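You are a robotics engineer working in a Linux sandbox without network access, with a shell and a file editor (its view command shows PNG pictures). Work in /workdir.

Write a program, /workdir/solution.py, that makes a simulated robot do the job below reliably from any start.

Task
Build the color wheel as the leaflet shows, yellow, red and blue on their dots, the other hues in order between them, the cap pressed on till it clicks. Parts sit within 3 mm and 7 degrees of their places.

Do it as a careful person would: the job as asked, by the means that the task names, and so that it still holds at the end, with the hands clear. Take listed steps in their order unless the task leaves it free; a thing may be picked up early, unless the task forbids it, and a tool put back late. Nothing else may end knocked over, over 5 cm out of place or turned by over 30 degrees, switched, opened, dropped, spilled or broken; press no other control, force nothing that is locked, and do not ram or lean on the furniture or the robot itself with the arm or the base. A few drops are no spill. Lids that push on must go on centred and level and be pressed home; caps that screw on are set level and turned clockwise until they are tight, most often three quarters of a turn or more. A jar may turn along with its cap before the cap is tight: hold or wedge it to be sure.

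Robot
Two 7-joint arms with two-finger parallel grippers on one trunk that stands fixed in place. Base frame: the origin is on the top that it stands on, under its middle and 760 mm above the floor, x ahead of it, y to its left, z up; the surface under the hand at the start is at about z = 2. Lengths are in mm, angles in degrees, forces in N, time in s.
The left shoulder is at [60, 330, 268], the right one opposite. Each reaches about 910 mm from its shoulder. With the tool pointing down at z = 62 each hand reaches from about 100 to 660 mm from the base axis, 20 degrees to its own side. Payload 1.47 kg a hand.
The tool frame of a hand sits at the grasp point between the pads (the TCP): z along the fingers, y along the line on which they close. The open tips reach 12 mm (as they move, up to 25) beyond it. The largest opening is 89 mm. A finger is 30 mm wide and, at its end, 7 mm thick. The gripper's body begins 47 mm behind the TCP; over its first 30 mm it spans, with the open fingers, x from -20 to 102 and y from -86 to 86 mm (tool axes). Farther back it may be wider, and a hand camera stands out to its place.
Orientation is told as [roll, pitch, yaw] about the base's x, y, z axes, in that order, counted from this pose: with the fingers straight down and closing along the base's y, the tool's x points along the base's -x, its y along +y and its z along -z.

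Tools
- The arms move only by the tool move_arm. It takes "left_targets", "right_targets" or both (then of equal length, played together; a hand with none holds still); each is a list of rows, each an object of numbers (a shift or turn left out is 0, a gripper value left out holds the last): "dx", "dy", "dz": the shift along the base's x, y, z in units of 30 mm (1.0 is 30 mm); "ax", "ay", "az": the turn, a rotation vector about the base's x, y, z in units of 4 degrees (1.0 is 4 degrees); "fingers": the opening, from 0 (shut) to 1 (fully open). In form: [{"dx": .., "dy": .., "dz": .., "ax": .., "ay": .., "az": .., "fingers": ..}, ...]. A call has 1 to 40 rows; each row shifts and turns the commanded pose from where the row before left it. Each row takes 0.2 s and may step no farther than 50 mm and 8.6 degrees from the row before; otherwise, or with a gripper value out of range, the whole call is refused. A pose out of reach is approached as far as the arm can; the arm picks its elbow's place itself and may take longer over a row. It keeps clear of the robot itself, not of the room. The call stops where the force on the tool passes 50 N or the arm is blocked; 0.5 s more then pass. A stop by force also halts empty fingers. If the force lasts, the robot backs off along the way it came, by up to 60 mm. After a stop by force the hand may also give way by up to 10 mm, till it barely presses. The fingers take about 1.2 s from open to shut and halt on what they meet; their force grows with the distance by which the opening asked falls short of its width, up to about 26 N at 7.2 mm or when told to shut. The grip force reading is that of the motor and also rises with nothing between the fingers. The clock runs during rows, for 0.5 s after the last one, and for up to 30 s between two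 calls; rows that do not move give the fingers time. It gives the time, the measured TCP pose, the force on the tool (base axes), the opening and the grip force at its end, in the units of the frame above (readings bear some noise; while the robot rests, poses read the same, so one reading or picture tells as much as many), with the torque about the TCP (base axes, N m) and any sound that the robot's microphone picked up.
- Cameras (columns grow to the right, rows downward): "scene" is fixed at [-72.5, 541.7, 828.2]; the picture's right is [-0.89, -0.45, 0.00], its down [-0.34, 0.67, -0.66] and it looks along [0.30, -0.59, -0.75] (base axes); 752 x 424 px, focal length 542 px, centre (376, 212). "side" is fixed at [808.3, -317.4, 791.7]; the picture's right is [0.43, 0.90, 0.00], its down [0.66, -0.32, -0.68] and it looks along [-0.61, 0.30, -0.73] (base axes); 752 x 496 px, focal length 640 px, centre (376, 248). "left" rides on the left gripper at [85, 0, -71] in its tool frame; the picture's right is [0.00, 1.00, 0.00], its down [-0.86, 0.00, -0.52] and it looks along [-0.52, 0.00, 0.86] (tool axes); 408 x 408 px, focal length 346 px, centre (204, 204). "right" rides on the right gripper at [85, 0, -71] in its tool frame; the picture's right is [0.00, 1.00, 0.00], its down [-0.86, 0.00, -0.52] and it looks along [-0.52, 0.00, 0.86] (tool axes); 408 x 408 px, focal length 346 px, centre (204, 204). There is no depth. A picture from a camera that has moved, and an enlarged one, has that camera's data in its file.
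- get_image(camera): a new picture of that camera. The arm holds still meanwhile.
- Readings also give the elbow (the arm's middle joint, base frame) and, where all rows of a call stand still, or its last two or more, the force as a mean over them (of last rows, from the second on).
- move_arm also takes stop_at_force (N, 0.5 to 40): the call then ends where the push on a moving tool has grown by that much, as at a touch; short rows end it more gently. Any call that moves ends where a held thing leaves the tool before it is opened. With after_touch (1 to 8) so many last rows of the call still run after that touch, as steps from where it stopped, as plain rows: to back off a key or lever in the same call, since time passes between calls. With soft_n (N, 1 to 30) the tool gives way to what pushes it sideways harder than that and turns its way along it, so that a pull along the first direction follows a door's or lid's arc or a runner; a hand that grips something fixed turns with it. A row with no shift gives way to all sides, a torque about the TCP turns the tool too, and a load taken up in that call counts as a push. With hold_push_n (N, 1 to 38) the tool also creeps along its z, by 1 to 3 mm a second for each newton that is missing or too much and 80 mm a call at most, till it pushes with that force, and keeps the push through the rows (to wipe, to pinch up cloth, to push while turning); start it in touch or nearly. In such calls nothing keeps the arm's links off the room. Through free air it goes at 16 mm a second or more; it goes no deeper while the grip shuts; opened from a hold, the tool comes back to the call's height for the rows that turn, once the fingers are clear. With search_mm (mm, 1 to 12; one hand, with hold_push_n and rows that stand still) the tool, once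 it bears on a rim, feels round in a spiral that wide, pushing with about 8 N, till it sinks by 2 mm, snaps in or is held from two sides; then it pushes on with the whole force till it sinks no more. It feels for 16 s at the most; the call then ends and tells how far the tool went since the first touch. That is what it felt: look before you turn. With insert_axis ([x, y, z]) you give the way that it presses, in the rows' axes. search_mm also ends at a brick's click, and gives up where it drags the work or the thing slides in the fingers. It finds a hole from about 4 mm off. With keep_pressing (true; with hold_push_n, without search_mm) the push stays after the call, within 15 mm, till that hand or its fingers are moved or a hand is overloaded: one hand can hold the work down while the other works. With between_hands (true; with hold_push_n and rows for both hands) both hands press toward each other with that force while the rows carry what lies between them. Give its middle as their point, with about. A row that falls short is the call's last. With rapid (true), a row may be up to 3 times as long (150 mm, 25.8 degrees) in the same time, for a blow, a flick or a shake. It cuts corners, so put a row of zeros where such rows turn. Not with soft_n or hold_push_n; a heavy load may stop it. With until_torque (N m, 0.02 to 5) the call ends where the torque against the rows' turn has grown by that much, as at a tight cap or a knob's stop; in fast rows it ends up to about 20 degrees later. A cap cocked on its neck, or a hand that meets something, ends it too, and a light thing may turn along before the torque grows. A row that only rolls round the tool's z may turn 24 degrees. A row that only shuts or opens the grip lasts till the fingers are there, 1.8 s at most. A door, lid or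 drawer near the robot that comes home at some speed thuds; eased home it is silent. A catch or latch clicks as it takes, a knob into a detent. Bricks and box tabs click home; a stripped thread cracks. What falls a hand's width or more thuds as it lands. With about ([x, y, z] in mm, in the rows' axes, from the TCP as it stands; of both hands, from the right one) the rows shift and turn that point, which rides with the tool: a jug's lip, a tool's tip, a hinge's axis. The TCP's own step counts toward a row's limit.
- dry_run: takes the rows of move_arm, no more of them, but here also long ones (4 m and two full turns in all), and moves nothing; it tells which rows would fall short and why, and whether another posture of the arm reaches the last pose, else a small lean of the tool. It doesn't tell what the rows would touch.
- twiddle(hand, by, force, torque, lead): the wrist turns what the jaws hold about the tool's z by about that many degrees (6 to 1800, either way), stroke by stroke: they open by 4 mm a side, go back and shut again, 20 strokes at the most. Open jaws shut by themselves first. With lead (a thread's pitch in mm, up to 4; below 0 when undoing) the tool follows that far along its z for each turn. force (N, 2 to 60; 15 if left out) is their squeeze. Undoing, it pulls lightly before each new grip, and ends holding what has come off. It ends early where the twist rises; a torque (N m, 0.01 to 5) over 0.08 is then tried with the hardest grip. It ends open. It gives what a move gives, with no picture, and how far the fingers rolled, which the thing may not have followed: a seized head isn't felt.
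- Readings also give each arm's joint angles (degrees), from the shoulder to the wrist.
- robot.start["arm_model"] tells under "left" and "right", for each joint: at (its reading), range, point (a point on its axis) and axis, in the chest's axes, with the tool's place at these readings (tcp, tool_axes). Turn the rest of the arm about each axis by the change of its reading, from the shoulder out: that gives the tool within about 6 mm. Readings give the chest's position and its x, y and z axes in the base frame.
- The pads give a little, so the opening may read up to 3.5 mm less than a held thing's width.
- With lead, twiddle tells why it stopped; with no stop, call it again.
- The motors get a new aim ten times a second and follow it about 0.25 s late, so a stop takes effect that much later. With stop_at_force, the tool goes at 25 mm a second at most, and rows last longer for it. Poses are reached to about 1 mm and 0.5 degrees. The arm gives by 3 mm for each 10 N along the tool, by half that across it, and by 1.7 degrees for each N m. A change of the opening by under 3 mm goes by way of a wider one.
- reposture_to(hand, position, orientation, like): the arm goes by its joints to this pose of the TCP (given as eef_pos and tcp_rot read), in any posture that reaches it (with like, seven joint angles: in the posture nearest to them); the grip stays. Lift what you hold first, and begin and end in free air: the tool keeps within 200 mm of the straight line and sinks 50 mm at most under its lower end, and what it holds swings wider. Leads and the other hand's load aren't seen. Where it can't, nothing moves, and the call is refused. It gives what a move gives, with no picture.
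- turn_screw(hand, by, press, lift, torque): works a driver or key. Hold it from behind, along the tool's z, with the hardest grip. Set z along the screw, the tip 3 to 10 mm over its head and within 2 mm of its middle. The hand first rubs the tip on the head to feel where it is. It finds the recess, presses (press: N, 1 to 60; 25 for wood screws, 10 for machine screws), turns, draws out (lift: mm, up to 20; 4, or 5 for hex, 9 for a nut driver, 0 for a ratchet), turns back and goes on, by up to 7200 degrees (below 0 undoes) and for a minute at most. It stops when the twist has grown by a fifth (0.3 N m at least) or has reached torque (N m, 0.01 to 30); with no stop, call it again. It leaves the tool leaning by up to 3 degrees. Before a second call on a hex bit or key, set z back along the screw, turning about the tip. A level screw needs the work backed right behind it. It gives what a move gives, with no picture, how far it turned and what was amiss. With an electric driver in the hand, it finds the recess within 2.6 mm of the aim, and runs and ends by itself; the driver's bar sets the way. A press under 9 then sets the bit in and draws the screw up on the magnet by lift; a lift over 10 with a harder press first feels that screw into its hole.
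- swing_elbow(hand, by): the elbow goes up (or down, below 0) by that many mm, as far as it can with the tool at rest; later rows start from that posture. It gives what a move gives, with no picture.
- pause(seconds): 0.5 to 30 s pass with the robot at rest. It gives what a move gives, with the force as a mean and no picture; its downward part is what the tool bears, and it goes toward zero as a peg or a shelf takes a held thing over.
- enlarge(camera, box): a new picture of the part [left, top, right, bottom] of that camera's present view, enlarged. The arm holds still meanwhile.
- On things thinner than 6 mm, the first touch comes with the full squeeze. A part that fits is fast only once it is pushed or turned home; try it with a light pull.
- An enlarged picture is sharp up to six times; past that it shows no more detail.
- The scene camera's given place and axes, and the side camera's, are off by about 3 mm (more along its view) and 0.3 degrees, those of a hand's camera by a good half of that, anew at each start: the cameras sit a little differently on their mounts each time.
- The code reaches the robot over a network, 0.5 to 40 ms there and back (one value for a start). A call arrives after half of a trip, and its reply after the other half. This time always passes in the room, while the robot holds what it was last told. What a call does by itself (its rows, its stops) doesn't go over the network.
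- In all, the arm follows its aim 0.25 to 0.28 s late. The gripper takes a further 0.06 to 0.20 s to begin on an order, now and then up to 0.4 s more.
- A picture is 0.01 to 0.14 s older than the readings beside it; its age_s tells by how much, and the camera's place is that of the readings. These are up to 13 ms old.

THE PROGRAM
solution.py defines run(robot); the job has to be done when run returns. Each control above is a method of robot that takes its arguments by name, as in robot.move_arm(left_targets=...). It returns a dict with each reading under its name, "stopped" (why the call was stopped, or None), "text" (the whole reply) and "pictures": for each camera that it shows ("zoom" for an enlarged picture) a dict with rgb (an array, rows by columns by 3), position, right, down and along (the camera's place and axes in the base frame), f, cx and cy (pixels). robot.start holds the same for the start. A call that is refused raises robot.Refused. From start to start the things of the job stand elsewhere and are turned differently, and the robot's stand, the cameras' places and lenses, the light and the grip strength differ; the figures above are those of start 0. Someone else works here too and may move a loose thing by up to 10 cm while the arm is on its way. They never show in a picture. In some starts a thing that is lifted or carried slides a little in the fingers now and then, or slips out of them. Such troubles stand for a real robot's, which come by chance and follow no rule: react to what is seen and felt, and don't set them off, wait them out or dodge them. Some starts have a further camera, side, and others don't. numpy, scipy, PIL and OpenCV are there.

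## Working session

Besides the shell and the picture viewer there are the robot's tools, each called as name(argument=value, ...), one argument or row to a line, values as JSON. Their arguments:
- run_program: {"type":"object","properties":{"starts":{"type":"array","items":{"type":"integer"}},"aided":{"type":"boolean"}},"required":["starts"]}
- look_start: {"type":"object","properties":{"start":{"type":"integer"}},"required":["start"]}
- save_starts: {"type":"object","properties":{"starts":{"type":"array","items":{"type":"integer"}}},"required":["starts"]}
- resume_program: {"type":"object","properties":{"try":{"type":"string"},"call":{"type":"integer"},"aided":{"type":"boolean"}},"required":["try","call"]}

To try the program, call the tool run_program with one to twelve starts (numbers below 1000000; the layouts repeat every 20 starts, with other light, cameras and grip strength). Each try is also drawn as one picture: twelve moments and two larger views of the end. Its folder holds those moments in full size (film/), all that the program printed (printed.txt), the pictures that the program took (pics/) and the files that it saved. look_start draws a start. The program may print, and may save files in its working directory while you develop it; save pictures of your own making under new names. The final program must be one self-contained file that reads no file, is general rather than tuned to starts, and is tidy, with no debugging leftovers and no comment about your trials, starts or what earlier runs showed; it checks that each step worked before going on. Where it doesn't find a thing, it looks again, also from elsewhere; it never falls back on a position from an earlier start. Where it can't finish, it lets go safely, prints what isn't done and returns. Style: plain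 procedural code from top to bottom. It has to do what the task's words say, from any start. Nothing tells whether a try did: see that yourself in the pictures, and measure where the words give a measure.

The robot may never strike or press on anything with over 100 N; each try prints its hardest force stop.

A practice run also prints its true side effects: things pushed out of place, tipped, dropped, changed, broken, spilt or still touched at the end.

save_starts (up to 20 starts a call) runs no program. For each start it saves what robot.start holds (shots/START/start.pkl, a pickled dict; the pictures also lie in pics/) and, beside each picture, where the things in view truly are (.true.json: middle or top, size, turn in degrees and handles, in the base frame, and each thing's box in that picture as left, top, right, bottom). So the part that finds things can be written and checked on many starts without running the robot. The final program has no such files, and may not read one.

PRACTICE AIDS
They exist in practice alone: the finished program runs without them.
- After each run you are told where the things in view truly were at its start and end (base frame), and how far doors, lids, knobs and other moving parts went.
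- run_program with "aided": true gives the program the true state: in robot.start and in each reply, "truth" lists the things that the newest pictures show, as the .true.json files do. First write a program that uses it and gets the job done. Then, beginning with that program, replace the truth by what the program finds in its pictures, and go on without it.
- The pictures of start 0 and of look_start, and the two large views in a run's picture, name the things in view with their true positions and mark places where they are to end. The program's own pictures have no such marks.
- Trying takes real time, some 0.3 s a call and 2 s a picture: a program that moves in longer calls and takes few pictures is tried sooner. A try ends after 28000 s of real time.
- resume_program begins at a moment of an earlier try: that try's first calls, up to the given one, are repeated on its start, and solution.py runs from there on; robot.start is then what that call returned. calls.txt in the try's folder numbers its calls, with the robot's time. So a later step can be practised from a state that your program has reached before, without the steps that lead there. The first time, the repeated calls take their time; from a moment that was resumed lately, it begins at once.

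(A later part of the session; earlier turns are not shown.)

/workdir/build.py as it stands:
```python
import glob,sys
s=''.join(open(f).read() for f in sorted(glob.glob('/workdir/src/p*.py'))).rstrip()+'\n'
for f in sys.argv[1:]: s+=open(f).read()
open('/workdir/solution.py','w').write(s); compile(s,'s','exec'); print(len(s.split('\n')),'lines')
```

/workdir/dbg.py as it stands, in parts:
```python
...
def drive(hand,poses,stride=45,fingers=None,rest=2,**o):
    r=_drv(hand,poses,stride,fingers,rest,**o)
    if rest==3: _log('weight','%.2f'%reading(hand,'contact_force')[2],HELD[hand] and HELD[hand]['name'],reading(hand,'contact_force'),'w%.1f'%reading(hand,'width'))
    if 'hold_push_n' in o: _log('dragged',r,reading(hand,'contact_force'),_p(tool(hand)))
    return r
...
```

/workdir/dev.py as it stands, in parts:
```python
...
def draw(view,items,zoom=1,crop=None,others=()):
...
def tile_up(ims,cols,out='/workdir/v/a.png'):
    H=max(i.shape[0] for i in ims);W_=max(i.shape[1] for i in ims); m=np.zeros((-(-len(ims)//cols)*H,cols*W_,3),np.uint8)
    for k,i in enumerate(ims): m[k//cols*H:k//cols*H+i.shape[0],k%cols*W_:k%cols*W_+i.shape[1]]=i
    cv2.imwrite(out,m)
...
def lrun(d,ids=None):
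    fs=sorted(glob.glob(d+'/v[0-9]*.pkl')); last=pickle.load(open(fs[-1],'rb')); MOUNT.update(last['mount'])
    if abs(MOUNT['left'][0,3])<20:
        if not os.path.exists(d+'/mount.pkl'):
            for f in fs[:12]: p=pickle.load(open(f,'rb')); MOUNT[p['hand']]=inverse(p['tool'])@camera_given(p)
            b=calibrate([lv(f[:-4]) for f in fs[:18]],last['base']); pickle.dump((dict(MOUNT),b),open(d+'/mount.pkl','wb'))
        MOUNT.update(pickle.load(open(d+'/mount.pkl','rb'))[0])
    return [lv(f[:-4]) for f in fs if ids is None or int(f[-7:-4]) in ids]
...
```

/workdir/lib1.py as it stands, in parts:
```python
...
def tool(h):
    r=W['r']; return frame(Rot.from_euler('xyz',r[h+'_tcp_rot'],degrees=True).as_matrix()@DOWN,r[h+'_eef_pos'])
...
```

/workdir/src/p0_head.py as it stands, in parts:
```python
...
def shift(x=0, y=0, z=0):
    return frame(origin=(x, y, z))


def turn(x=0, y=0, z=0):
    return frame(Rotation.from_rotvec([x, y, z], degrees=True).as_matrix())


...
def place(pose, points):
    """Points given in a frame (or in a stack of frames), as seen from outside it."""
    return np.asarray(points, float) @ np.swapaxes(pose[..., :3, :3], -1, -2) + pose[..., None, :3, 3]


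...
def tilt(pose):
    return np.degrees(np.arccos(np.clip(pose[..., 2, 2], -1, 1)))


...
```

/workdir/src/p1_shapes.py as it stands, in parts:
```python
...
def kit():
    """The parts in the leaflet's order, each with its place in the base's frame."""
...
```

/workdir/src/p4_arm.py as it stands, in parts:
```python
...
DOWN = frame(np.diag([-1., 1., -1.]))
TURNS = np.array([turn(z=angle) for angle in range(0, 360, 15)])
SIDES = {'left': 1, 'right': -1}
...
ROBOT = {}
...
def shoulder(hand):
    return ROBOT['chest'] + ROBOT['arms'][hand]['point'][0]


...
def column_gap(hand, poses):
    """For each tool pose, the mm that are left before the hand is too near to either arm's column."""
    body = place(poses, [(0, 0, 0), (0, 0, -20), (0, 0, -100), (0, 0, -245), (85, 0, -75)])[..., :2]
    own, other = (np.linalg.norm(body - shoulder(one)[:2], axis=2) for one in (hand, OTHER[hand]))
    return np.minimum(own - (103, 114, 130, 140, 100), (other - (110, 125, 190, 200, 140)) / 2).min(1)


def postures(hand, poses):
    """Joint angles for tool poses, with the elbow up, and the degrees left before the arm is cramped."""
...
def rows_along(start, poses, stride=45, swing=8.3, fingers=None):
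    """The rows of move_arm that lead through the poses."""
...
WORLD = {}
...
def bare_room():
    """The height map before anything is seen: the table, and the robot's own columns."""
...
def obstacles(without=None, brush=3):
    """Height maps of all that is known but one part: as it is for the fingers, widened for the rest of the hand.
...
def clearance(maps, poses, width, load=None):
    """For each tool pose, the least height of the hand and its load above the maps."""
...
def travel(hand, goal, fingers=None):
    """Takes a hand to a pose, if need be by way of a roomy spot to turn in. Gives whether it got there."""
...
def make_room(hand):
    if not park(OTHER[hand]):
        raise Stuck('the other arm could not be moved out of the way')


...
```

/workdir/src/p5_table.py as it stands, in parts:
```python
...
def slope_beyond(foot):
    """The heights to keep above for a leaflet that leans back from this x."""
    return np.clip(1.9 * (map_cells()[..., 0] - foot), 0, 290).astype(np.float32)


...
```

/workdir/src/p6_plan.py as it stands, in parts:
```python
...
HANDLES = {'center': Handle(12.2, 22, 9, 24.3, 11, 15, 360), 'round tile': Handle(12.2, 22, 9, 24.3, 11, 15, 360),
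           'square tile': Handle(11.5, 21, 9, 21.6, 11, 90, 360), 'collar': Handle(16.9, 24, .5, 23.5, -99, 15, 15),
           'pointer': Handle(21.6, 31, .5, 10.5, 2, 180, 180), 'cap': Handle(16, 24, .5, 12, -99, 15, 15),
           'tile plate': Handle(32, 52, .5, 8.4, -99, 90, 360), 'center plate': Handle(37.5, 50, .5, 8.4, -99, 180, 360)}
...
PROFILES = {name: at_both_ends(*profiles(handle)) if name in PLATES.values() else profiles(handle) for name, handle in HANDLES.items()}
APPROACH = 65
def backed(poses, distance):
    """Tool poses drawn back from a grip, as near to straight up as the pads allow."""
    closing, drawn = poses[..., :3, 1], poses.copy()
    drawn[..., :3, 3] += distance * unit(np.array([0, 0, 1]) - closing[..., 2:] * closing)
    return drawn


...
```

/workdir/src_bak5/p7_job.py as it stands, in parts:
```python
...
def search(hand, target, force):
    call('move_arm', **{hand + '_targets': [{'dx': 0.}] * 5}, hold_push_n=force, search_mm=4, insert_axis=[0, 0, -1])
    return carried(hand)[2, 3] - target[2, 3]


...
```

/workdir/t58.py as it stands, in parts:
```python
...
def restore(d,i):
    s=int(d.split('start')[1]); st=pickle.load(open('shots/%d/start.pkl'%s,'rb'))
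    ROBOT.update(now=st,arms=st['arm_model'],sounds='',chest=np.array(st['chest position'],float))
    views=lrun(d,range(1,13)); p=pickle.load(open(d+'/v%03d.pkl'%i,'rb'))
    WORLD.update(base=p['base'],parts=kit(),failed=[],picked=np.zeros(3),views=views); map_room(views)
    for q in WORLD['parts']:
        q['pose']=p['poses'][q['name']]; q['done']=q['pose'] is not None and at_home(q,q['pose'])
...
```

run_program(
  starts=[156,157,158,159,160,161,162,163,174,175,177,179],
  aided=false,
)

```text
start 156: the program ran to its end; ended at 1140 s after 765 calls; force stops 0; side effects: none; picture: runs/037_start156/film.png
truly, at the start (base frame, mm): color wheel base middle [233.0, -7.0, 35.0], turned 162.0 degrees; yellow tile middle [267.0, 265.0, 23.0], turned -90.0 degrees; amber tile middle [338.0, 195.0, 21.0], turned 19.0 degrees; orange tile middle [209.0, 320.0, 23.0], turned 90.0 degrees; vermilion tile middle [325.0, 375.0, 21.0], turned -80.0 degrees; red tile middle [209.0, 210.0, 23.0], turned -105.0 degrees; magenta tile middle [325.0, 320.0, 21.0], turned -105.0 degrees; violet tile middle [209.0, 375.0, 23.0], turned -90.0 degrees; indigo tile middle [267.0, 320.0, 21.0], turned -98.0 degrees; blue tile middle [325.0, 265.0, 23.0], turned 80.0 degrees; teal tile middle [209.0, 265.0, 21.0], turned -80.0 degrees; green tile middle [267.0, 210.0, 23.0], turned 90.0 degrees; lime tile middle [268.0, 383.0, 21.0], turned 83.0 degrees; yellow center piece middle [265.0, -213.0, 23.0], turned -90.0 degrees; red center piece middle [323.0, -213.0, 23.0], turned -90.0 degrees; blue center piece middle [165.0, -183.0, 19.0], turned -124.0 degrees
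truly, at the end (base frame, mm): color wheel base middle [233.0, -7.0, 35.0], turned 161.0 degrees; yellow tile middle [212.0, -70.0, 33.0], turned 161.0 degrees; amber tile middle [184.0, -51.0, 31.0], turned 131.0 degrees; orange tile middle [168.0, -20.0, 32.0], turned 101.0 degrees; vermilion tile middle [170.0, 15.0, 31.0], turned 71.0 degrees; red tile middle [189.0, 43.0, 33.0], turned 42.0 degrees; magenta tile middle [220.0, 58.0, 31.0], turned 12.0 degrees; violet tile middle [254.0, 57.0, 33.0], turned -18.0 degrees; indigo tile middle [283.0, 38.0, 31.0], turned -49.0 degrees; blue tile middle [298.0, 7.0, 33.0], turned -79.0 degrees; teal tile middle [296.0, -28.0, 31.0], turned -108.0 degrees; green tile middle [277.0, -57.0, 33.0], turned -139.0 degrees; lime tile middle [246.0, -72.0, 31.0], turned -169.0 degrees; yellow center piece middle [224.0, -35.0, 33.0], turned 161.0 degrees; red center piece middle [214.0, 16.0, 33.0], turned 41.0 degrees; blue center piece middle [262.0, -1.0, 33.0], turned -79.0 degrees
The color wheel is built.

start 157: the program ran to its end; ended at 1109 s after 643 calls; force stops 0; side effects: none; picture: runs/037_start157/film.png
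truly, at the start (base frame, mm): color wheel base middle [268.0, -194.0, 35.0], turned -89.0 degrees; yellow tile middle [267.0, 65.0, 23.0], turned -90.0 degrees; amber tile middle [363.0, -31.0, 18.0], turned -107.0 degrees; orange tile middle [209.0, 120.0, 23.0], turned 90.0 degrees; vermilion tile middle [331.0, 192.0, 21.0], turned -96.0 degrees; red tile middle [185.0, -35.0, 17.0], turned -81.0 degrees; magenta tile middle [342.0, 125.0, 21.0], turned 96.0 degrees; violet tile middle [162.0, 182.0, 18.0], turned 75.0 degrees; indigo tile middle [267.0, 120.0, 21.0], turned -98.0 degrees; blue tile middle [325.0, 65.0, 23.0], turned 80.0 degrees; teal tile middle [208.0, 23.0, 21.0], turned -9.0 degrees; green tile middle [290.0, -28.0, 20.0], turned 33.0 degrees; lime tile middle [267.0, 175.0, 21.0], turned 80.0 degrees; yellow center piece middle [268.0, -346.0, 20.0], turned -88.0 degrees; red center piece middle [316.0, -435.0, 23.0], turned 179.0 degrees; blue center piece middle [207.0, -413.0, 23.0], turned -90.0 degrees
truly, at the end (base frame, mm): color wheel base middle [268.0, -194.0, 35.0], turned -89.0 degrees; yellow tile middle [334.0, -192.0, 33.0], turned -89.0 degrees; amber tile middle [363.0, -31.0, 18.0], turned -107.0 degrees; orange tile middle [209.0, 120.0, 23.0], turned 90.0 degrees; vermilion tile middle [331.0, 192.0, 21.0], turned -96.0 degrees; red tile middle [235.0, -252.0, 33.0], turned 151.0 degrees; magenta tile middle [342.0, 125.0, 21.0], turned 96.0 degrees; violet tile middle [111.0, 247.0, 13.0], turned 56.0 degrees; indigo tile middle [267.0, 120.0, 21.0], turned -98.0 degrees; blue tile middle [233.0, -136.0, 33.0], turned 31.0 degrees; teal tile middle [208.0, 23.0, 21.0], turned -9.0 degrees; green tile middle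 [300.0, -135.0, 33.0], turned -29.0 degrees; lime tile middle [267.0, 175.0, 21.0], turned 80.0 degrees; yellow center piece middle [297.0, -193.0, 33.0], turned -89.0 degrees; red center piece middle [254.0, -220.0, 33.0], turned 151.0 degrees; blue center piece middle [252.0, -168.0, 33.0], turned 31.0 degrees
Stopped: the violet tile could not be put in its place.
Not done: violet tile, orange tile, lime tile, teal tile, indigo tile, magenta tile, vermilion tile, amber tile, collar, pointer, cap.

start 158: the program ran to its end; ended at 2167 s after 1267 calls; force stops 0; side effects: none; picture: runs/037_start158/film.png
truly, at the start (base frame, mm): color wheel base middle [222.0, -6.0, 34.0], turned 158.0 degrees; yellow tile middle [267.0, 265.0, 23.0], turned -90.0 degrees; amber tile middle [320.0, 201.0, 21.0], turned -15.0 degrees; orange tile middle [209.0, 320.0, 23.0], turned 90.0 degrees; vermilion tile middle [325.0, 375.0, 21.0], turned -80.0 degrees; red tile middle [202.0, 181.0, 23.0], turned -100.0 degrees; magenta tile middle [325.0, 320.0, 21.0], turned -105.0 degrees; violet tile middle [181.0, 416.0, 19.0], turned -7.0 degrees; indigo tile middle [267.0, 320.0, 21.0], turned -98.0 degrees; blue tile middle [325.0, 265.0, 23.0], turned 80.0 degrees; teal tile middle [167.0, 241.0, 17.0], turned -89.0 degrees; green tile middle [267.0, 210.0, 23.0], turned 90.0 degrees; lime tile middle [267.0, 375.0, 21.0], turned 80.0 degrees; yellow center piece middle [265.0, -213.0, 23.0], turned -90.0 degrees; red center piece middle [323.0, -213.0, 23.0], turned -90.0 degrees; blue center piece middle [207.0, -213.0, 23.0], turned -90.0 degrees
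truly, at the end (base frame, mm): color wheel base middle [222.0, -6.0, 34.0], turned 157.0 degrees; yellow tile middle [196.0, -68.0, 32.0], turned 158.0 degrees; amber tile middle [169.0, -47.0, 30.0], turned 128.0 degrees; orange tile middle [156.0, -15.0, 31.0], turned 98.0 degrees; vermilion tile middle [160.0, 19.0, 29.0], turned 67.0 degrees; red tile middle [181.0, 47.0, 31.0], turned 37.0 degrees; magenta tile middle [213.0, 60.0, 30.0], turned 7.0 degrees; violet tile middle [247.0, 56.0, 32.0], turned -23.0 degrees; indigo tile middle [275.0, 34.0, 31.0], turned -53.0 degrees; blue tile middle [288.0, 3.0, 33.0], turned -82.0 degrees; teal tile middle [283.0, -32.0, 31.0], turned -113.0 degrees; green tile middle [262.0, -59.0, 33.0], turned -143.0 degrees; lime tile middle [230.0, -73.0, 31.0], turned -172.0 degrees; yellow center piece middle [210.0, -34.0, 32.0], turned 157.0 degrees; red center piece middle [204.0, 18.0, 31.0], turned 37.0 degrees; blue center piece middle [252.0, -3.0, 32.0], turned -83.0 degrees
The color wheel is built.

start 159: the program ran to its end; ended at 1694 s after 1062 calls; force stops 0; side effects: none; picture: runs/037_start159/film.png
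truly, at the start (base frame, mm): color wheel base middle [234.0, -73.0, 34.0], turned 87.0 degrees; yellow tile middle [267.0, 165.0, 23.0], turned -90.0 degrees; amber tile middle [328.0, 94.0, 21.0], turned 87.0 degrees; orange tile middle [165.0, 211.0, 18.0], turned -112.0 degrees; vermilion tile middle [325.0, 275.0, 21.0], turned -80.0 degrees; red tile middle [204.0, 90.0, 23.0], turned 0.0 degrees; magenta tile middle [325.0, 221.0, 21.0], turned -105.0 degrees; violet tile middle [206.0, 293.0, 23.0], turned 26.0 degrees; indigo tile middle [267.0, 221.0, 21.0], turned -98.0 degrees; blue tile middle [325.0, 165.0, 23.0], turned 80.0 degrees; teal tile middle [217.0, 143.0, 21.0], turned 175.0 degrees; green tile middle [267.0, 110.0, 23.0], turned 90.0 degrees; lime tile middle [267.0, 275.0, 21.0], turned 80.0 degrees; yellow center piece middle [268.0, -309.0, 23.0], turned -90.0 degrees; red center piece middle [326.0, -309.0, 23.0], turned -90.0 degrees; blue center piece middle [210.0, -309.0, 23.0], turned -90.0 degrees
truly, at the end (base frame, mm): color wheel base middle [235.0, -75.0, 34.0], turned 87.0 degrees; yellow tile middle [168.0, -71.0, 30.0], turned 87.0 degrees; amber tile middle [178.0, -39.0, 29.0], turned 57.0 degrees; orange tile middle [204.0, -15.0, 31.0], turned 27.0 degrees; vermilion tile middle [238.0, -8.0, 30.0], turned -3.0 degrees; red tile middle [271.0, -19.0, 32.0], turned -33.0 degrees; magenta tile middle [294.0, -45.0, 31.0], turned -63.0 degrees; violet tile middle [301.0, -78.0, 33.0], turned -92.0 degrees; indigo tile middle [291.0, -111.0, 31.0], turned -123.0 degrees; blue tile middle [265.0, -134.0, 32.0], turned -154.0 degrees; teal tile middle [231.0, -142.0, 30.0], turned 177.0 degrees; green tile middle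 [198.0, -131.0, 31.0], turned 146.0 degrees; lime tile middle [175.0, -105.0, 29.0], turned 117.0 degrees; yellow center piece middle [205.0, -73.0, 31.0], turned 87.0 degrees; red center piece middle [251.0, -50.0, 32.0], turned -33.0 degrees; blue center piece middle [248.0, -101.0, 32.0], turned -153.0 degrees
The color wheel is built.

start 160: the program ran to its end; ended at 1168 s after 782 calls; force stops 0; side effects: none; picture: runs/037_start160/film.png
truly, at the start (base frame, mm): color wheel base middle [222.0, -59.0, 34.0], turned 90.0 degrees; yellow tile middle [267.0, 165.0, 23.0], turned -90.0 degrees; amber tile middle [325.0, 110.0, 21.0], turned -98.0 degrees; orange tile middle [209.0, 220.0, 23.0], turned 90.0 degrees; vermilion tile middle [331.0, 318.0, 17.0], turned 115.0 degrees; red tile middle [190.0, 85.0, 23.0], turned -52.0 degrees; magenta tile middle [340.0, 219.0, 21.0], turned 173.0 degrees; violet tile middle [209.0, 275.0, 23.0], turned -90.0 degrees; indigo tile middle [267.0, 220.0, 21.0], turned -98.0 degrees; blue tile middle [325.0, 165.0, 23.0], turned 80.0 degrees; teal tile middle [209.0, 165.0, 21.0], turned -80.0 degrees; green tile middle [266.0, 73.0, 21.0], turned 126.0 degrees; lime tile middle [267.0, 275.0, 21.0], turned 80.0 degrees; yellow center piece middle [265.0, -313.0, 23.0], turned -90.0 degrees; red center piece middle [323.0, -313.0, 23.0], turned -90.0 degrees; blue center piece middle [202.0, -367.0, 23.0], turned 71.0 degrees
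truly, at the end (base frame, mm): color wheel base middle [221.0, -59.0, 34.0], turned 91.0 degrees; yellow tile middle [154.0, -59.0, 30.0], turned 91.0 degrees; amber tile middle [163.0, -27.0, 29.0], turned 61.0 degrees; orange tile middle [187.0, -1.0, 31.0], turned 31.0 degrees; vermilion tile middle [220.0, 8.0, 30.0], turned 1.0 degrees; red tile middle [254.0, -1.0, 32.0], turned -29.0 degrees; magenta tile middle [278.0, -24.0, 31.0], turned -59.0 degrees; violet tile middle [287.0, -58.0, 33.0], turned -89.0 degrees; indigo tile middle [279.0, -92.0, 31.0], turned -120.0 degrees; blue tile middle [255.0, -116.0, 32.0], turned -149.0 degrees; teal tile middle [222.0, -126.0, 30.0], turned -179.0 degrees; green tile middle [189.0, -118.0, 31.0], turned 151.0 degrees; lime tile middle [163.0, -93.0, 29.0], turned 121.0 degrees; yellow center piece middle [191.0, -60.0, 31.0], turned 91.0 degrees; red center piece middle [235.0, -33.0, 32.0], turned -29.0 degrees; blue center piece middle [236.0, -85.0, 32.0], turned -150.0 degrees
The color wheel is built.

start 161: the program ran to its end; ended at 1438 s after 938 calls; force stops 0; side effects: none; picture: runs/037_start161/film.png
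truly, at the start (base frame, mm): color wheel base middle [220.0, -19.0, 34.0], turned 102.0 degrees; yellow tile middle [267.0, 265.0, 23.0], turned -90.0 degrees; amber tile middle [325.0, 210.0, 21.0], turned -98.0 degrees; orange tile middle [209.0, 320.0, 23.0], turned 90.0 degrees; vermilion tile middle [336.0, 414.0, 19.0], turned 46.0 degrees; red tile middle [198.0, 207.0, 23.0], turned -109.0 degrees; magenta tile middle [333.0, 355.0, 21.0], turned -2.0 degrees; violet tile middle [198.0, 416.0, 20.0], turned -42.0 degrees; indigo tile middle [267.0, 320.0, 21.0], turned -98.0 degrees; blue tile middle [325.0, 265.0, 23.0], turned 80.0 degrees; teal tile middle [209.0, 265.0, 21.0], turned -80.0 degrees; green tile middle [264.0, 183.0, 23.0], turned -20.0 degrees; lime tile middle [267.0, 375.0, 21.0], turned 80.0 degrees; yellow center piece middle [265.0, -213.0, 23.0], turned -90.0 degrees; red center piece middle [323.0, -213.0, 23.0], turned -90.0 degrees; blue center piece middle [170.0, -232.0, 21.0], turned -47.0 degrees
truly, at the end (base frame, mm): color wheel base middle [220.0, -20.0, 34.0], turned 102.0 degrees; yellow tile middle [154.0, -33.0, 30.0], turned 102.0 degrees; amber tile middle [156.0, 2.0, 29.0], turned 71.0 degrees; orange tile middle [176.0, 30.0, 31.0], turned 42.0 degrees; vermilion tile middle [206.0, 46.0, 30.0], turned 11.0 degrees; red tile middle [241.0, 45.0, 32.0], turned -18.0 degrees; magenta tile middle [270.0, 25.0, 31.0], turned -48.0 degrees; violet tile middle [285.0, -5.0, 33.0], turned -78.0 degrees; indigo tile middle [283.0, -40.0, 31.0], turned -108.0 degrees; blue tile middle [264.0, -69.0, 32.0], turned -138.0 degrees; teal tile middle [233.0, -85.0, 30.0], turned -168.0 degrees; green tile middle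 [199.0, -83.0, 31.0], turned 162.0 degrees; lime tile middle [170.0, -64.0, 29.0], turned 132.0 degrees; yellow center piece middle [190.0, -26.0, 31.0], turned 102.0 degrees; red center piece middle [229.0, 8.0, 32.0], turned -18.0 degrees; blue center piece middle [239.0, -42.0, 32.0], turned -139.0 degrees
The color wheel is built.

start 162: the program ran to its end; ended at 1264 s after 845 calls; force stops 0; side effects: none; picture: runs/037_start162/film.png
truly, at the start (base frame, mm): color wheel base middle [225.0, 35.0, 34.0], turned 179.0 degrees; yellow tile middle [267.0, 265.0, 23.0], turned -90.0 degrees; amber tile middle [356.0, 171.0, 18.0], turned 0.0 degrees; orange tile middle [209.0, 320.0, 23.0], turned 90.0 degrees; vermilion tile middle [325.0, 375.0, 21.0], turned -80.0 degrees; red tile middle [209.0, 210.0, 23.0], turned -105.0 degrees; magenta tile middle [325.0, 320.0, 21.0], turned -105.0 degrees; violet tile middle [209.0, 375.0, 23.0], turned -90.0 degrees; indigo tile middle [267.0, 320.0, 21.0], turned -98.0 degrees; blue tile middle [325.0, 265.0, 23.0], turned 80.0 degrees; teal tile middle [209.0, 265.0, 21.0], turned -80.0 degrees; green tile middle [267.0, 210.0, 23.0], turned 90.0 degrees; lime tile middle [267.0, 375.0, 21.0], turned 80.0 degrees; yellow center piece middle [266.0, -147.0, 21.0], turned -91.0 degrees; red center piece middle [315.0, -255.0, 23.0], turned 8.0 degrees; blue center piece middle [181.0, -161.0, 23.0], turned 57.0 degrees
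truly, at the end (base frame, mm): color wheel base middle [225.0, 35.0, 34.0], turned 179.0 degrees; yellow tile middle [223.0, -32.0, 32.0], turned 179.0 degrees; amber tile middle [190.0, -23.0, 30.0], turned 149.0 degrees; orange tile middle [166.0, 3.0, 31.0], turned 119.0 degrees; vermilion tile middle [158.0, 36.0, 29.0], turned 89.0 degrees; red tile middle [168.0, 70.0, 31.0], turned 58.0 degrees; magenta tile middle [192.0, 93.0, 30.0], turned 29.0 degrees; violet tile middle [227.0, 102.0, 32.0], turned -1.0 degrees; indigo tile middle [260.0, 92.0, 31.0], turned -31.0 degrees; blue tile middle [283.0, 67.0, 33.0], turned -61.0 degrees; teal tile middle [291.0, 34.0, 31.0], turned -92.0 degrees; green tile middle [282.0, 0.0, 33.0], turned -121.0 degrees; lime tile middle [257.0, -24.0, 31.0], turned -152.0 degrees; yellow center piece middle [224.0, 5.0, 32.0], turned 178.0 degrees; red center piece middle [200.0, 50.0, 31.0], turned 59.0 degrees; blue center piece middle [251.0, 49.0, 32.0], turned -61.0 degrees
The color wheel is built.

start 163: the program ran to its end; ended at 1125 s after 766 calls; force stops 0; side effects: none; picture: runs/037_start163/film.png
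truly, at the start (base frame, mm): color wheel base middle [267.0, 60.0, 35.0], turned -90.0 degrees; yellow tile middle [267.0, 315.0, 23.0], turned -90.0 degrees; amber tile middle [325.0, 260.0, 21.0], turned -98.0 degrees; orange tile middle [209.0, 370.0, 23.0], turned 90.0 degrees; vermilion tile middle [337.0, 445.0, 21.0], turned 172.0 degrees; red tile middle [163.0, 223.0, 17.0], turned -131.0 degrees; magenta tile middle [325.0, 370.0, 21.0], turned -105.0 degrees; violet tile middle [209.0, 425.0, 23.0], turned -90.0 degrees; indigo tile middle [267.0, 370.0, 21.0], turned -98.0 degrees; blue tile middle [325.0, 315.0, 23.0], turned 80.0 degrees; teal tile middle [202.0, 295.0, 21.0], turned 79.0 degrees; green tile middle [267.0, 260.0, 23.0], turned 90.0 degrees; lime tile middle [267.0, 456.0, 21.0], turned -138.0 degrees; yellow center piece middle [265.0, -163.0, 23.0], turned -90.0 degrees; red center piece middle [323.0, -163.0, 23.0], turned -90.0 degrees; blue center piece middle [207.0, -163.0, 23.0], turned -90.0 degrees
truly, at the end (base frame, mm): color wheel base middle [266.0, 61.0, 35.0], turned -90.0 degrees; yellow tile middle [334.0, 60.0, 33.0], turned -90.0 degrees; amber tile middle [324.0, 27.0, 31.0], turned -121.0 degrees; orange tile middle [299.0, 3.0, 33.0], turned -151.0 degrees; vermilion tile middle [266.0, -6.0, 31.0], turned 180.0 degrees; red tile middle [233.0, 3.0, 33.0], turned 150.0 degrees; magenta tile middle [208.0, 28.0, 31.0], turned 120.0 degrees; violet tile middle [199.0, 62.0, 33.0], turned 89.0 degrees; indigo tile middle [208.0, 95.0, 31.0], turned 60.0 degrees; blue tile middle [234.0, 119.0, 33.0], turned 31.0 degrees; teal tile middle [267.0, 128.0, 31.0], turned -1.0 degrees; green tile middle [300.0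, 119.0, 33.0], turned -30.0 degrees; lime tile middle [325.0, 94.0, 31.0], turned -60.0 degrees; yellow center piece middle [296.0, 60.0, 33.0], turned -90.0 degrees; red center piece middle [251.0, 35.0, 33.0], turned 149.0 degrees; blue center piece middle [252.0, 87.0, 33.0], turned 30.0 degrees
The color wheel is built.

start 174: the program ran to its end; ended at 1518 s after 983 calls; force stops 0; side effects: none; picture: runs/037_start174/film.png
truly, at the start (base frame, mm): color wheel base middle [220.0, -60.0, 34.0], turned 70.0 degrees; yellow tile middle [267.0, 165.0, 23.0], turned -90.0 degrees; amber tile middle [325.0, 110.0, 21.0], turned -98.0 degrees; orange tile middle [209.0, 220.0, 23.0], turned 90.0 degrees; vermilion tile middle [325.0, 275.0, 21.0], turned -80.0 degrees; red tile middle [209.0, 110.0, 23.0], turned -105.0 degrees; magenta tile middle [325.0, 220.0, 21.0], turned -105.0 degrees; violet tile middle [162.0, 280.0, 18.0], turned 104.0 degrees; indigo tile middle [267.0, 220.0, 21.0], turned -98.0 degrees; blue tile middle [325.0, 165.0, 23.0], turned 80.0 degrees; teal tile middle [209.0, 165.0, 21.0], turned -80.0 degrees; green tile middle [267.0, 110.0, 23.0], turned 90.0 degrees; lime tile middle [267.0, 316.0, 17.0], turned 118.0 degrees; yellow center piece middle [262.0, -274.0, 23.0], turned 92.0 degrees; red center piece middle [328.0, -240.0, 20.0], turned -92.0 degrees; blue center piece middle [169.0, -304.0, 21.0], turned 140.0 degrees
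truly, at the end (base frame, mm): color wheel base middle [220.0, -60.0, 34.0], turned 70.0 degrees; yellow tile middle [157.0, -37.0, 30.0], turned 69.0 degrees; amber tile middle [177.0, -8.0, 29.0], turned 40.0 degrees; orange tile middle [208.0, 6.0, 31.0], turned 9.0 degrees; vermilion tile middle [243.0, 2.0, 30.0], turned -20.0 degrees; red tile middle [271.0, -17.0, 32.0], turned -51.0 degrees; magenta tile middle [285.0, -49.0, 31.0], turned -80.0 degrees; violet tile middle [282.0, -84.0, 33.0], turned -110.0 degrees; indigo tile middle [263.0, -112.0, 31.0], turned -141.0 degrees; blue tile middle [231.0, -126.0, 32.0], turned -171.0 degrees; teal tile middle [197.0, -123.0, 30.0], turned 160.0 degrees; green tile middle [169.0, -102.0, 31.0], turned 130.0 degrees; lime tile middle [154.0, -71.0, 29.0], turned 99.0 degrees; yellow center piece middle [192.0, -50.0, 31.0], turned 70.0 degrees; red center piece middle [243.0, -41.0, 32.0], turned -50.0 degrees; blue center piece middle [225.0, -89.0, 32.0], turned -170.0 degrees
The color wheel is built.

start 175: the program ran to its end; ended at 1175 s after 797 calls; force stops 0; side effects: none; picture: runs/037_start175/film.png
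truly, at the start (base frame, mm): color wheel base middle [267.0, 60.0, 35.0], turned -90.0 degrees; yellow tile middle [267.0, 315.0, 23.0], turned -90.0 degrees; amber tile middle [339.0, 251.0, 21.0], turned 119.0 degrees; orange tile middle [209.0, 370.0, 23.0], turned 90.0 degrees; vermilion tile middle [325.0, 425.0, 21.0], turned -80.0 degrees; red tile middle [183.0, 219.0, 19.0], turned -53.0 degrees; magenta tile middle [325.0, 370.0, 21.0], turned -105.0 degrees; violet tile middle [189.0, 438.0, 23.0], turned -42.0 degrees; indigo tile middle [267.0, 370.0, 21.0], turned -98.0 degrees; blue tile middle [325.0, 315.0, 23.0], turned 80.0 degrees; teal tile middle [209.0, 315.0, 21.0], turned -80.0 degrees; green tile middle [267.0, 260.0, 23.0], turned 90.0 degrees; lime tile middle [259.0, 461.0, 19.0], turned 39.0 degrees; yellow center piece middle [265.0, -163.0, 23.0], turned -90.0 degrees; red center piece middle [303.0, -80.0, 15.0], turned 17.0 degrees; blue center piece middle [207.0, -163.0, 23.0], turned -90.0 degrees
truly, at the end (base frame, mm): color wheel base middle [267.0, 60.0, 35.0], turned -90.0 degrees; yellow tile middle [334.0, 61.0, 33.0], turned -90.0 degrees; amber tile middle [325.0, 26.0, 31.0], turned -120.0 degrees; orange tile middle [300.0, 2.0, 33.0], turned -151.0 degrees; vermilion tile middle [267.0, -6.0, 31.0], turned 180.0 degrees; red tile middle [234.0, 2.0, 33.0], turned 150.0 degrees; magenta tile middle [209.0, 26.0, 31.0], turned 120.0 degrees; violet tile middle [200.0, 60.0, 33.0], turned 91.0 degrees; indigo tile middle [209.0, 93.0, 31.0], turned 60.0 degrees; blue tile middle [234.0, 118.0, 33.0], turned 30.0 degrees; teal tile middle [267.0, 127.0, 31.0], turned 1.0 degrees; green tile middle [300.0,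 118.0, 33.0], turned -30.0 degrees; lime tile middle [325.0, 94.0, 31.0], turned -62.0 degrees; yellow center piece middle [297.0, 60.0, 33.0], turned -90.0 degrees; red center piece middle [252.0, 35.0, 33.0], turned 150.0 degrees; blue center piece middle [252.0, 86.0, 33.0], turned 30.0 degrees
The color wheel is built.

start 177: the program ran to its end; ended at 1473 s after 941 calls; force stops 0; side effects: none; picture: runs/037_start177/film.png
truly, at the start (base frame, mm): color wheel base middle [268.0, -194.0, 35.0], turned -89.0 degrees; yellow tile middle [267.0, 65.0, 23.0], turned -90.0 degrees; amber tile middle [363.0, -31.0, 18.0], turned -107.0 degrees; orange tile middle [209.0, 120.0, 23.0], turned 90.0 degrees; vermilion tile middle [331.0, 192.0, 21.0], turned -96.0 degrees; red tile middle [185.0, -35.0, 17.0], turned -81.0 degrees; magenta tile middle [342.0, 125.0, 21.0], turned 96.0 degrees; violet tile middle [162.0, 182.0, 18.0], turned 75.0 degrees; indigo tile middle [267.0, 120.0, 21.0], turned -98.0 degrees; blue tile middle [325.0, 65.0, 23.0], turned 80.0 degrees; teal tile middle [208.0, 23.0, 21.0], turned -9.0 degrees; green tile middle [290.0, -28.0, 20.0], turned 33.0 degrees; lime tile middle [267.0, 175.0, 21.0], turned 80.0 degrees; yellow center piece middle [268.0, -346.0, 20.0], turned -88.0 degrees; red center piece middle [316.0, -435.0, 23.0], turned 179.0 degrees; blue center piece middle [207.0, -413.0, 23.0], turned -90.0 degrees
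truly, at the end (base frame, mm): color wheel base middle [270.0, -195.0, 35.0], turned -89.0 degrees; yellow tile middle [337.0, -194.0, 33.0], turned -89.0 degrees; amber tile middle [328.0, -228.0, 31.0], turned -119.0 degrees; orange tile middle [304.0, -253.0, 33.0], turned -150.0 degrees; vermilion tile middle [271.0, -262.0, 31.0], turned -180.0 degrees; red tile middle [237.0, -253.0, 33.0], turned 151.0 degrees; magenta tile middle [212.0, -229.0, 31.0], turned 121.0 degrees; violet tile middle [203.0, -197.0, 33.0], turned 91.0 degrees; indigo tile middle [212.0, -163.0, 31.0], turned 61.0 degrees; blue tile middle [235.0, -138.0, 33.0], turned 31.0 degrees; teal tile middle [270.0, -129.0, 31.0], turned 1.0 degrees; green tile middle [303.0, -137.0, 33.0], turned -30.0 degrees; lime tile middle [327.0, -161.0, 31.0], turned -59.0 degrees; yellow center piece middle [300.0, -195.0, 33.0], turned -89.0 degrees; red center piece middle [255.0, -221.0, 33.0], turned 150.0 degrees; blue center piece middle [255.0, -170.0, 33.0], turned 31.0 degrees
The color wheel is built.

start 179: the program ran to its end; ended at 1390 s after 916 calls; force stops 0; side effects: none; picture: runs/037_start179/film.png
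truly, at the start (base frame, mm): color wheel base middle [234.0, -73.0, 34.0], turned 87.0 degrees; yellow tile middle [267.0, 165.0, 23.0], turned -90.0 degrees; amber tile middle [328.0, 94.0, 21.0], turned 87.0 degrees; orange tile middle [165.0, 211.0, 18.0], turned -112.0 degrees; vermilion tile middle [325.0, 275.0, 21.0], turned -80.0 degrees; red tile middle [204.0, 90.0, 23.0], turned 0.0 degrees; magenta tile middle [325.0, 220.0, 21.0], turned -105.0 degrees; violet tile middle [206.0, 293.0, 23.0], turned 26.0 degrees; indigo tile middle [267.0, 220.0, 21.0], turned -98.0 degrees; blue tile middle [325.0, 165.0, 23.0], turned 80.0 degrees; teal tile middle [217.0, 143.0, 21.0], turned 175.0 degrees; green tile middle [267.0, 110.0, 23.0], turned 90.0 degrees; lime tile middle [267.0, 275.0, 21.0], turned 80.0 degrees; yellow center piece middle [268.0, -309.0, 23.0], turned -90.0 degrees; red center piece middle [326.0, -309.0, 23.0], turned -90.0 degrees; blue center piece middle [210.0, -309.0, 23.0], turned -90.0 degrees
truly, at the end (base frame, mm): color wheel base middle [234.0, -75.0, 34.0], turned 87.0 degrees; yellow tile middle [167.0, -71.0, 30.0], turned 87.0 degrees; amber tile middle [178.0, -39.0, 29.0], turned 56.0 degrees; orange tile middle [203.0, -16.0, 31.0], turned 27.0 degrees; vermilion tile middle [238.0, -8.0, 30.0], turned -3.0 degrees; red tile middle [270.0, -19.0, 32.0], turned -33.0 degrees; magenta tile middle [293.0, -45.0, 31.0], turned -63.0 degrees; violet tile middle [301.0, -79.0, 33.0], turned -93.0 degrees; indigo tile middle [290.0, -112.0, 31.0], turned -123.0 degrees; blue tile middle [265.0, -135.0, 32.0], turned -153.0 degrees; teal tile middle [231.0, -142.0, 30.0], turned 177.0 degrees; green tile middle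 [198.0, -132.0, 31.0], turned 147.0 degrees; lime tile middle [174.0, -105.0, 29.0], turned 117.0 degrees; yellow center piece middle [204.0, -74.0, 31.0], turned 87.0 degrees; red center piece middle [250.0, -50.0, 32.0], turned -32.0 degrees; blue center piece middle [247.0, -101.0, 32.0], turned -153.0 degrees
The color wheel is built.
```

```bash
cd /workdir && sync; python an2.py 037 260 | sed 's/PUT_ASIDE/PA/g; s/FOLLOW_BASE/FB/g; s/RESURVEY/RS/g; s/missing//; s/The color wheel is built.//; s/UNSEEN/U/g; s/!reposture_to stopped (\w* hand): the held thing left the tool; the\w*/SLIP/g'
```

```text
== 037_start156 762 1134  
   collar @680: i87 P ......PECK PIN .h82
== 037_start157 643 1109 Stopped: the violet tile could not be put in its place. Not done: violet tile, orange tile
    [] (26.4s): i79 P MISSw0.0 i-16 i-16 FB
    [] (29.5s): RS i85 NONE i85 NONE i84 NONE i85 NONE FB
    [] (27.6s): RS i83 NONE i84 NONE i85 NONE i85 NONE i85 NONE FB
   END: RS i85 NONE i86 NONE i83 NONE i83 NONE i84 NONE
== 037_start158 1264 2160  
    [] (36.4s): i78 P MISSw21.6 i-16 i-16 FB
   violet tile @444: RS i88 P .h90
   teal tile @583: i81 P>rest .PA i90 P .h65
    [] (53.0s): i77 P ...PECK NOTHOME18 FB NOTHOME17 i22 i35 i35 i37 i37 i31 i31 FB
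   pointer @1168: RS i40 i41 i41 i39 i32 i41 i32 i40 i35 i35 i38 i38 i60 P SWIVEL h70
   cap @1240: i57 i58 i40 i40 i30 i30 P .h70
   review astray ['red center piece']  (1.5s)
== 037_start159 1059 1690  
   blue center piece @112: i94 P ........h74
    [] (44.7s): i84 P>rest .PA i48 i-6 FB
   orange tile @505: RS i56 P .h82
   collar @932: i65 i63 i61 i18 P>rest !move_arm stopped in row 4 (right hand): the held thing left the tool PA i56 i56 i54 i13 P>rest .PA i75 P BASE?0.72 FB BASE?0.73 FB .....NOTHOME46 FB h73
   review astray ['yellow center piece', 'teal tile']  (1.4s)
   yellow center piece @1038: NOTHOME41 FB h60
   review astray ['yellow center piece']  (1.7s)
== 037_start160 779 1161  
   vermilion tile @610: i81 P SLID(v139 1 -1 4 0 -1 0) ...h78
== 037_start161 935 1432  
   red tile @284: i92 P SLIP U(v55,w0.0) PA i88 P .h90
   orange tile @457: i90 P MISSw0.0 i88 i88 P .h92
    [] (10.1s): i23 i23 i29 i29 FB
   cap @926: RS i28 i37 i39 i39 i33 i64 P .h73
== 037_start162 842 1256  
   red center piece @147: i96 P SLID(v31 -1 -0 4 -0 -0 -0) .h88
   red tile @275: i93 P .NOTHOME43 FB h90
   green tile @390: i93 P MISSw0.0 i90 i90 P ....h93
   lime tile @520: i85 P BASE?0.95 FB ..h82
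== 037_start163 763 1118  
   vermilion tile @594: i87 P .......h78
== 037_start174 978 1514  
   blue center piece @128: i84 P>rest !move_arm  ["right hand out of reach, approached as far as the arm ca .PA i92 P .h67
   violet tile @429: i83 P>rest .PA i89 P .h90
    [] (25.5s): i91 P MISSw0.1 i4 i3 FB
   orange tile @548: RS i92 P .h83
   collar @867: i64 i65 P>rest !ref .PA i78 P !ref .h77
   review astray ['yellow center piece', 'magenta tile']  (2.1s
   review astray ['yellow center piece']  (1.7s)
== 037_start175 792 1168  
   red tile @254: i82 P !ref .h89
   indigo tile @515: i86 P !ref ..h73
   collar @703: i71 P>rest .PA i74 P .h74
== 037_start177 936 1467  
   teal tile @508: i90 P .NOTHOME44 FB h65
   amber tile @693: i74 Pplate>rest U(v152,w12.0) .PA i80 P ..h83
   collar @851: i60 i52 i52 i13 P !ref !ref TRAVEL MISSw24.2 i57 i56 i18 P>rest .PA i76 P SLID(v186 2 -0 -1 0 -1 1) ......PECK PIN .NOTHOME28 FB h87
== 037_start179 913 1384  
   yellow center piece @210: i94 P MISSw0.0 i94 i94 P .h78
   orange tile @473: i83 P>rest .PA i88 P ..h79
   collar @809: i65 P>rest .PA i75 P SLID(v177 2 1 -2 -2 0 -2) .NOTHOME39 FB h84
   review astray ['yellow center piece']  (1.4s)
```

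```bash
cd /workdir && sed -i "s#st=pickle.load(open('shots/%d/start.pkl'%s,'rb'))#st=pickle.load(open('shots/%d/start.pkl'%(s if s<120 else s%20),'rb'))#" t58.py && grep "inspect violet\|touch_top\|take_hold F" runs/037_start157/log.txt | cut -c1-130 | head -7; cat > t66.py <<'EOF'
from t58 import *
d='runs/037_start157'; n=len(glob.glob(d+'/v*.pkl')); restore(d,n); part=[p for p in WORLD['parts'] if p['name']=='violet tile'][0]
print(part['pose'][:3,3],shoulder('left'),shoulder('right')); maps=obstacles(part)
for handle in ('round tile','tile plate'):
  G=PROFILES[handle][0]
  for hand in SIDES:
    P=(part['pose']@TURNS[::HANDLES[handle].closings//15]@G[:,None]).reshape(-1,4,4); P=P[tilt(P@DOWN)<62]
    cg=column_gap(hand,P); cb=column_gap(hand,backed(P,APPROACH)); a,sl=postures(hand,P); gap=clearance(maps,P,HANDLES[handle].opening)
    print(handle,hand,len(P),'col',(cg>4).sum(),'slack',(sl>4).sum(),'gap',(gap>1.2).sum(),'col&gap',((cg>4)&(gap>1.2)).sum(), 'leans',np.unique(tilt(P@DOWN).round()))
    for i in np.argsort(-np.minimum(sl,gap*3))[:2]: print('   ',tilt(P[i]@DOWN).round(),cg[i].round(1),sl[i].round(1),gap[i].round(1),a[i].round(),np.linalg.norm(place(P[i],[(0,0,0),(0,0,-20),(0,0,-100),(0,0,-245),(85,0,-75)])[:,:2]-shoulder('left')[:2],axis=1).round())
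print(ROBOT['arms']['left']['range'])
ims=[draw(v,[]) for v in lrun(d,[n-1,n])]; tile_up([cv2.resize(i,(360,360)) for i in ims],2)
EOF
OMP_NUM_THREADS=1 python t66.py; grep -l dry_run x[1-4].py t*.py; grep -h "out of reach" runs/03[67]*/log.txt | cut -c1-260 | head -3
```

```text
[348 520] inspect violet tile 0.79 [167.2 180.5   8.4] y164.7 t27.5 mid [161.6 181.9  19.4] v[79, 80]  (2.1s)
[358 536] take_hold False w0.0 
[365 548] inspect violet tile -0.16 [167.3 180.5   8.4] y164.7 t27.2 mid [161.7 181.9  19.5] v[82, 83]  (1.3s)
[371 570] inspect violet tile -0.16 [167.4 180.8   8.4] y165.1 t27.8 mid [161.8 182.3  19.4] v[84, 85]  (1.5s)
[429 672] inspect violet tile 0.85 [110.9 247.8   1.8] y145.9 t0.1 mid [110.9 247.8  14.3] v[101]  
[430 679] touch_top None None 
[438 690] inspect violet tile 0.85 [110.9 247.7   1.8] y145.9 t0.1 mid [110.9 247.7  14.3] v[102]  
[110.83 247.75   1.82] [ 60.1 330.  267.9] [  60.1 -330.   267.9]
round tile left 504 col 10 slack 5 gap 18 col&gap 2 leans [ 0. 15. 30. 45. 60.]
    45.0 0.3 0.3 0.6 [ 71.  -5.   0. 164.  -6.  65.  -3.] [103. 117. 172. 273. 213.]
    30.0 -0.3 -0.3 11.5 [ 61. -24.   0. 175.  -2.  59.  -1.] [104. 114. 154. 226. 215.]
round tile right 504 col 0 slack 0 gap 18 col&gap 0 leans [ 0. 15. 30. 45. 60.]
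    60.0 -5.1 -5.1 -3.4 [  66.   38.    0.  110.   81.   60. -143.] [109. 125. 192. 316. 130.]
    60.0 -4.1 -4.1 -3.4 [  70.   33.    0.  119.  100.   50. -148.] [109. 127. 196. 321. 132.]
tile plate left 1384 col 159 slack 86 gap 2 col&gap 1 leans [ 0. 15. 30. 45. 60.]
    30.0 0.5 0.5 2.3 [ 46. -21.   0. 176.   7.  55.   6.] [105. 115. 153. 224. 212.]
    30.0 -0.4 -0.4 0.6 [ 46. -21.   0. 176.   7.  54.   6.] [104. 114. 152. 223. 211.]
tile plate right 1384 col 13 slack 13 gap 2 col&gap 0 leans [ 0. 15. 30. 45. 60.]
    30.0 -13.8 -13.8 -3.4 [ 77.  33.   0. 111.  52.  36.  67.] [114. 124. 162. 233. 222.]
    30.0 -14.3 -14.3 -5.1 [ 77.  33.   0. 111.  52.  36.  67.] [114. 123. 161. 232. 221.]
[[-175.0, 175.0], [-116.0, 118.0], [-175.0, 175.0], [-3.0, 181.0], [-175.0, 175.0], [-95.0, 178.0], [-175.0, 175.0]]
x3.py
[254 401]    ! move_arm  ['right hand out of reach, approached as far as the arm can: row 3 (row 3: the arm would meet the other arm; short by 3.0 mm and 6.0 degrees)'] None None
[81 146]    ! move_arm  ["right hand out of reach, approached as far as the arm can: row 1 (row 1: the arm would meet the robot's body; short by 12.0 mm and 0.0 degrees)"] None None
```

View /workdir/v/a.png

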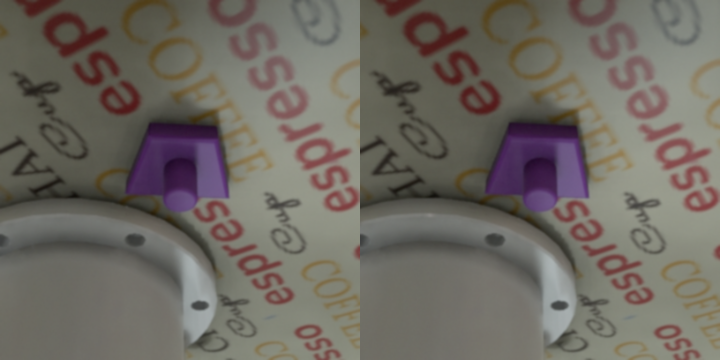

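```bash
cd /workdir && cat > x7.py <<'EOF'

import re
def run(robot):
    ROBOT.update(link=robot, now=robot.start, arms=robot.start['arm_model'], sounds='', chest=np.array(robot.start['chest position'], float))
    WORLD.update(base=None, parts=kit(), failed=[], room=np.maximum(np.maximum(bare_room(),75), slope_beyond(350)))
    for h in SIDES: drive(h, [shift(z=max(0, 350 - tool(h)[2, 3])) @ tool(h)], rest=0)
    S=shoulder('left')*(1,1,0); shown=0
    for hand in SIDES:
        make_room(hand)
        for az in ((-58,0,50) if hand=='left' else (-58,)):
            for roll in (0,90,-90):
                def pose(r,z,lean): return shift(*S)@turn(z=az)@shift(r,0,z)@turn(y=lean)@turn(z=roll+180)@DOWN
                if not travel(hand,pose(150,190,35),22): print(hand,az,roll,'no travel',postures(hand,pose(150,190,35)[None])[0].round()); continue
                out=[]
                for lean in (25,30,38,45,55):
                    for z in (38,55):
                        pre=rows_along(tool(hand),[pose(126,z,lean)]); rows=pre+rows_along(pose(126,z,lean),[pose(81,z,lean)],1.501)
                        t=robot.dry_run(**{hand+'_targets':rows})['text']
                        if not shown: print(t[:300]); shown=1
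                        m=re.search(r'rows? (\d+)',t); out.append('%d/%d:%s'%(lean,z,m and '%.0f'%(126-1.5*(int(m[1])-len(pre)))))
                print(hand,az,roll,' '.join(out))
EOF
python build.py x7.py
```

```text
1793 lines
```

run_program(
  starts=[17],
  aided=true,
)

```text
start 17: the program ran to its end; ended at 69 s after 141 calls; force stops 0; side effects: none; picture: runs/038_start17/film.png
truly, at the start (base frame, mm): color wheel base middle [268.0, -194.0, 35.0], turned -89.0 degrees; yellow tile middle [267.0, 65.0, 23.0], turned -90.0 degrees; amber tile middle [363.0, -31.0, 18.0], turned -107.0 degrees; orange tile middle [209.0, 120.0, 23.0], turned 90.0 degrees; vermilion tile middle [331.0, 192.0, 21.0], turned -96.0 degrees; red tile middle [185.0, -35.0, 17.0], turned -81.0 degrees; magenta tile middle [342.0, 125.0, 21.0], turned 96.0 degrees; violet tile middle [162.0, 182.0, 18.0], turned 75.0 degrees; indigo tile middle [267.0, 120.0, 21.0], turned -98.0 degrees; blue tile middle [325.0, 65.0, 23.0], turned 80.0 degrees; teal tile middle [208.0, 23.0, 21.0], turned -9.0 degrees; green tile middle [290.0, -28.0, 20.0], turned 33.0 degrees; lime tile middle [267.0, 175.0, 21.0], turned 80.0 degrees; yellow center piece middle [268.0, -346.0, 20.0], turned -88.0 degrees; red center piece middle [316.0, -435.0, 23.0], turned 179.0 degrees; blue center piece middle [207.0, -413.0, 23.0], turned -90.0 degrees
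truly, at the end (base frame, mm): color wheel base middle [268.0, -194.0, 35.0], turned -89.0 degrees; yellow tile middle [267.0, 65.0, 23.0], turned -90.0 degrees; amber tile middle [363.0, -31.0, 18.0], turned -107.0 degrees; orange tile middle [209.0, 120.0, 23.0], turned 90.0 degrees; vermilion tile middle [331.0, 192.0, 21.0], turned -96.0 degrees; red tile middle [185.0, -35.0, 17.0], turned -81.0 degrees; magenta tile middle [342.0, 125.0, 21.0], turned 96.0 degrees; violet tile middle [162.0, 182.0, 18.0], turned 75.0 degrees; indigo tile middle [267.0, 120.0, 21.0], turned -98.0 degrees; blue tile middle [325.0, 65.0, 23.0], turned 80.0 degrees; teal tile middle [208.0, 23.0, 21.0], turned -9.0 degrees; green tile middle [290.0, -28.0, 20.0], turned 33.0 degrees; lime tile middle [267.0, 175.0, 21.0], turned 80.0 degrees; yellow center piece middle [268.0, -346.0, 20.0], turned -88.0 degrees; red center piece middle [316.0, -435.0, 23.0], turned 179.0 degrees; blue center piece middle [207.0, -413.0, 23.0], turned -90.0 degrees
every row is in reach
left -58 0 25/38:None 25/55:None 30/38:None 30/55:None 38/38:None 38/55:None 45/38:None 45/55:None 55/38:None 55/55:None
left -58 90 25/38:None 25/55:None 30/38:None 30/55:None 38/38:None 38/55:None 45/38:None 45/55:None 55/38:None 55/55:None
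left -58 -90 25/38:None 25/55:None 30/38:None 30/55:None 38/38:None 38/55:None 45/38:None 45/55:None 55/38:None 55/55:None
left 0 0 25/38:None 25/55:None 30/38:None 30/55:None 38/38:None 38/55:None 45/38:None 45/55:None 55/38:None 55/55:None
left 0 90 25/38:None 25/55:None 30/38:None 30/55:None 38/38:None 38/55:None 45/38:None 45/55:None 55/38:None 55/55:None
left 0 -90 25/38:None 25/55:None 30/38:None 30/55:None 38/38:None 38/55:None 45/38:None 45/55:None 55/38:None 55/55:None
left 50 0 25/38:None 25/55:None 30/38:None 30/55:None 38/38:None 38/55:None 45/38:None 45/55:None 55/38:None 55/55:None
left 50 90 25/38:None 25/55:None 30/38:None 30/55:None 38/38:None 38/55:None 45/38:None 45/55:None 55/38:None 55/55:None
left 50 -90 25/38:None 25/55:None 30/38:None 30/55:None 38/38:None 38/55:None 45/38:None 45/55:None 55/38:None 55/55:None
right -58 0 25/38:None 25/55:None 30/38:None 30/55:None 38/38:None 38/55:None 45/38:None 45/55:None 55/38:None 55/55:None
right -58 90 no travel [[ 76.   4.   0. 128.  50.  33.   5.]]
right -58 -90 no travel [[  76.    4.    0.  128.   50.   33. -175.]]
```

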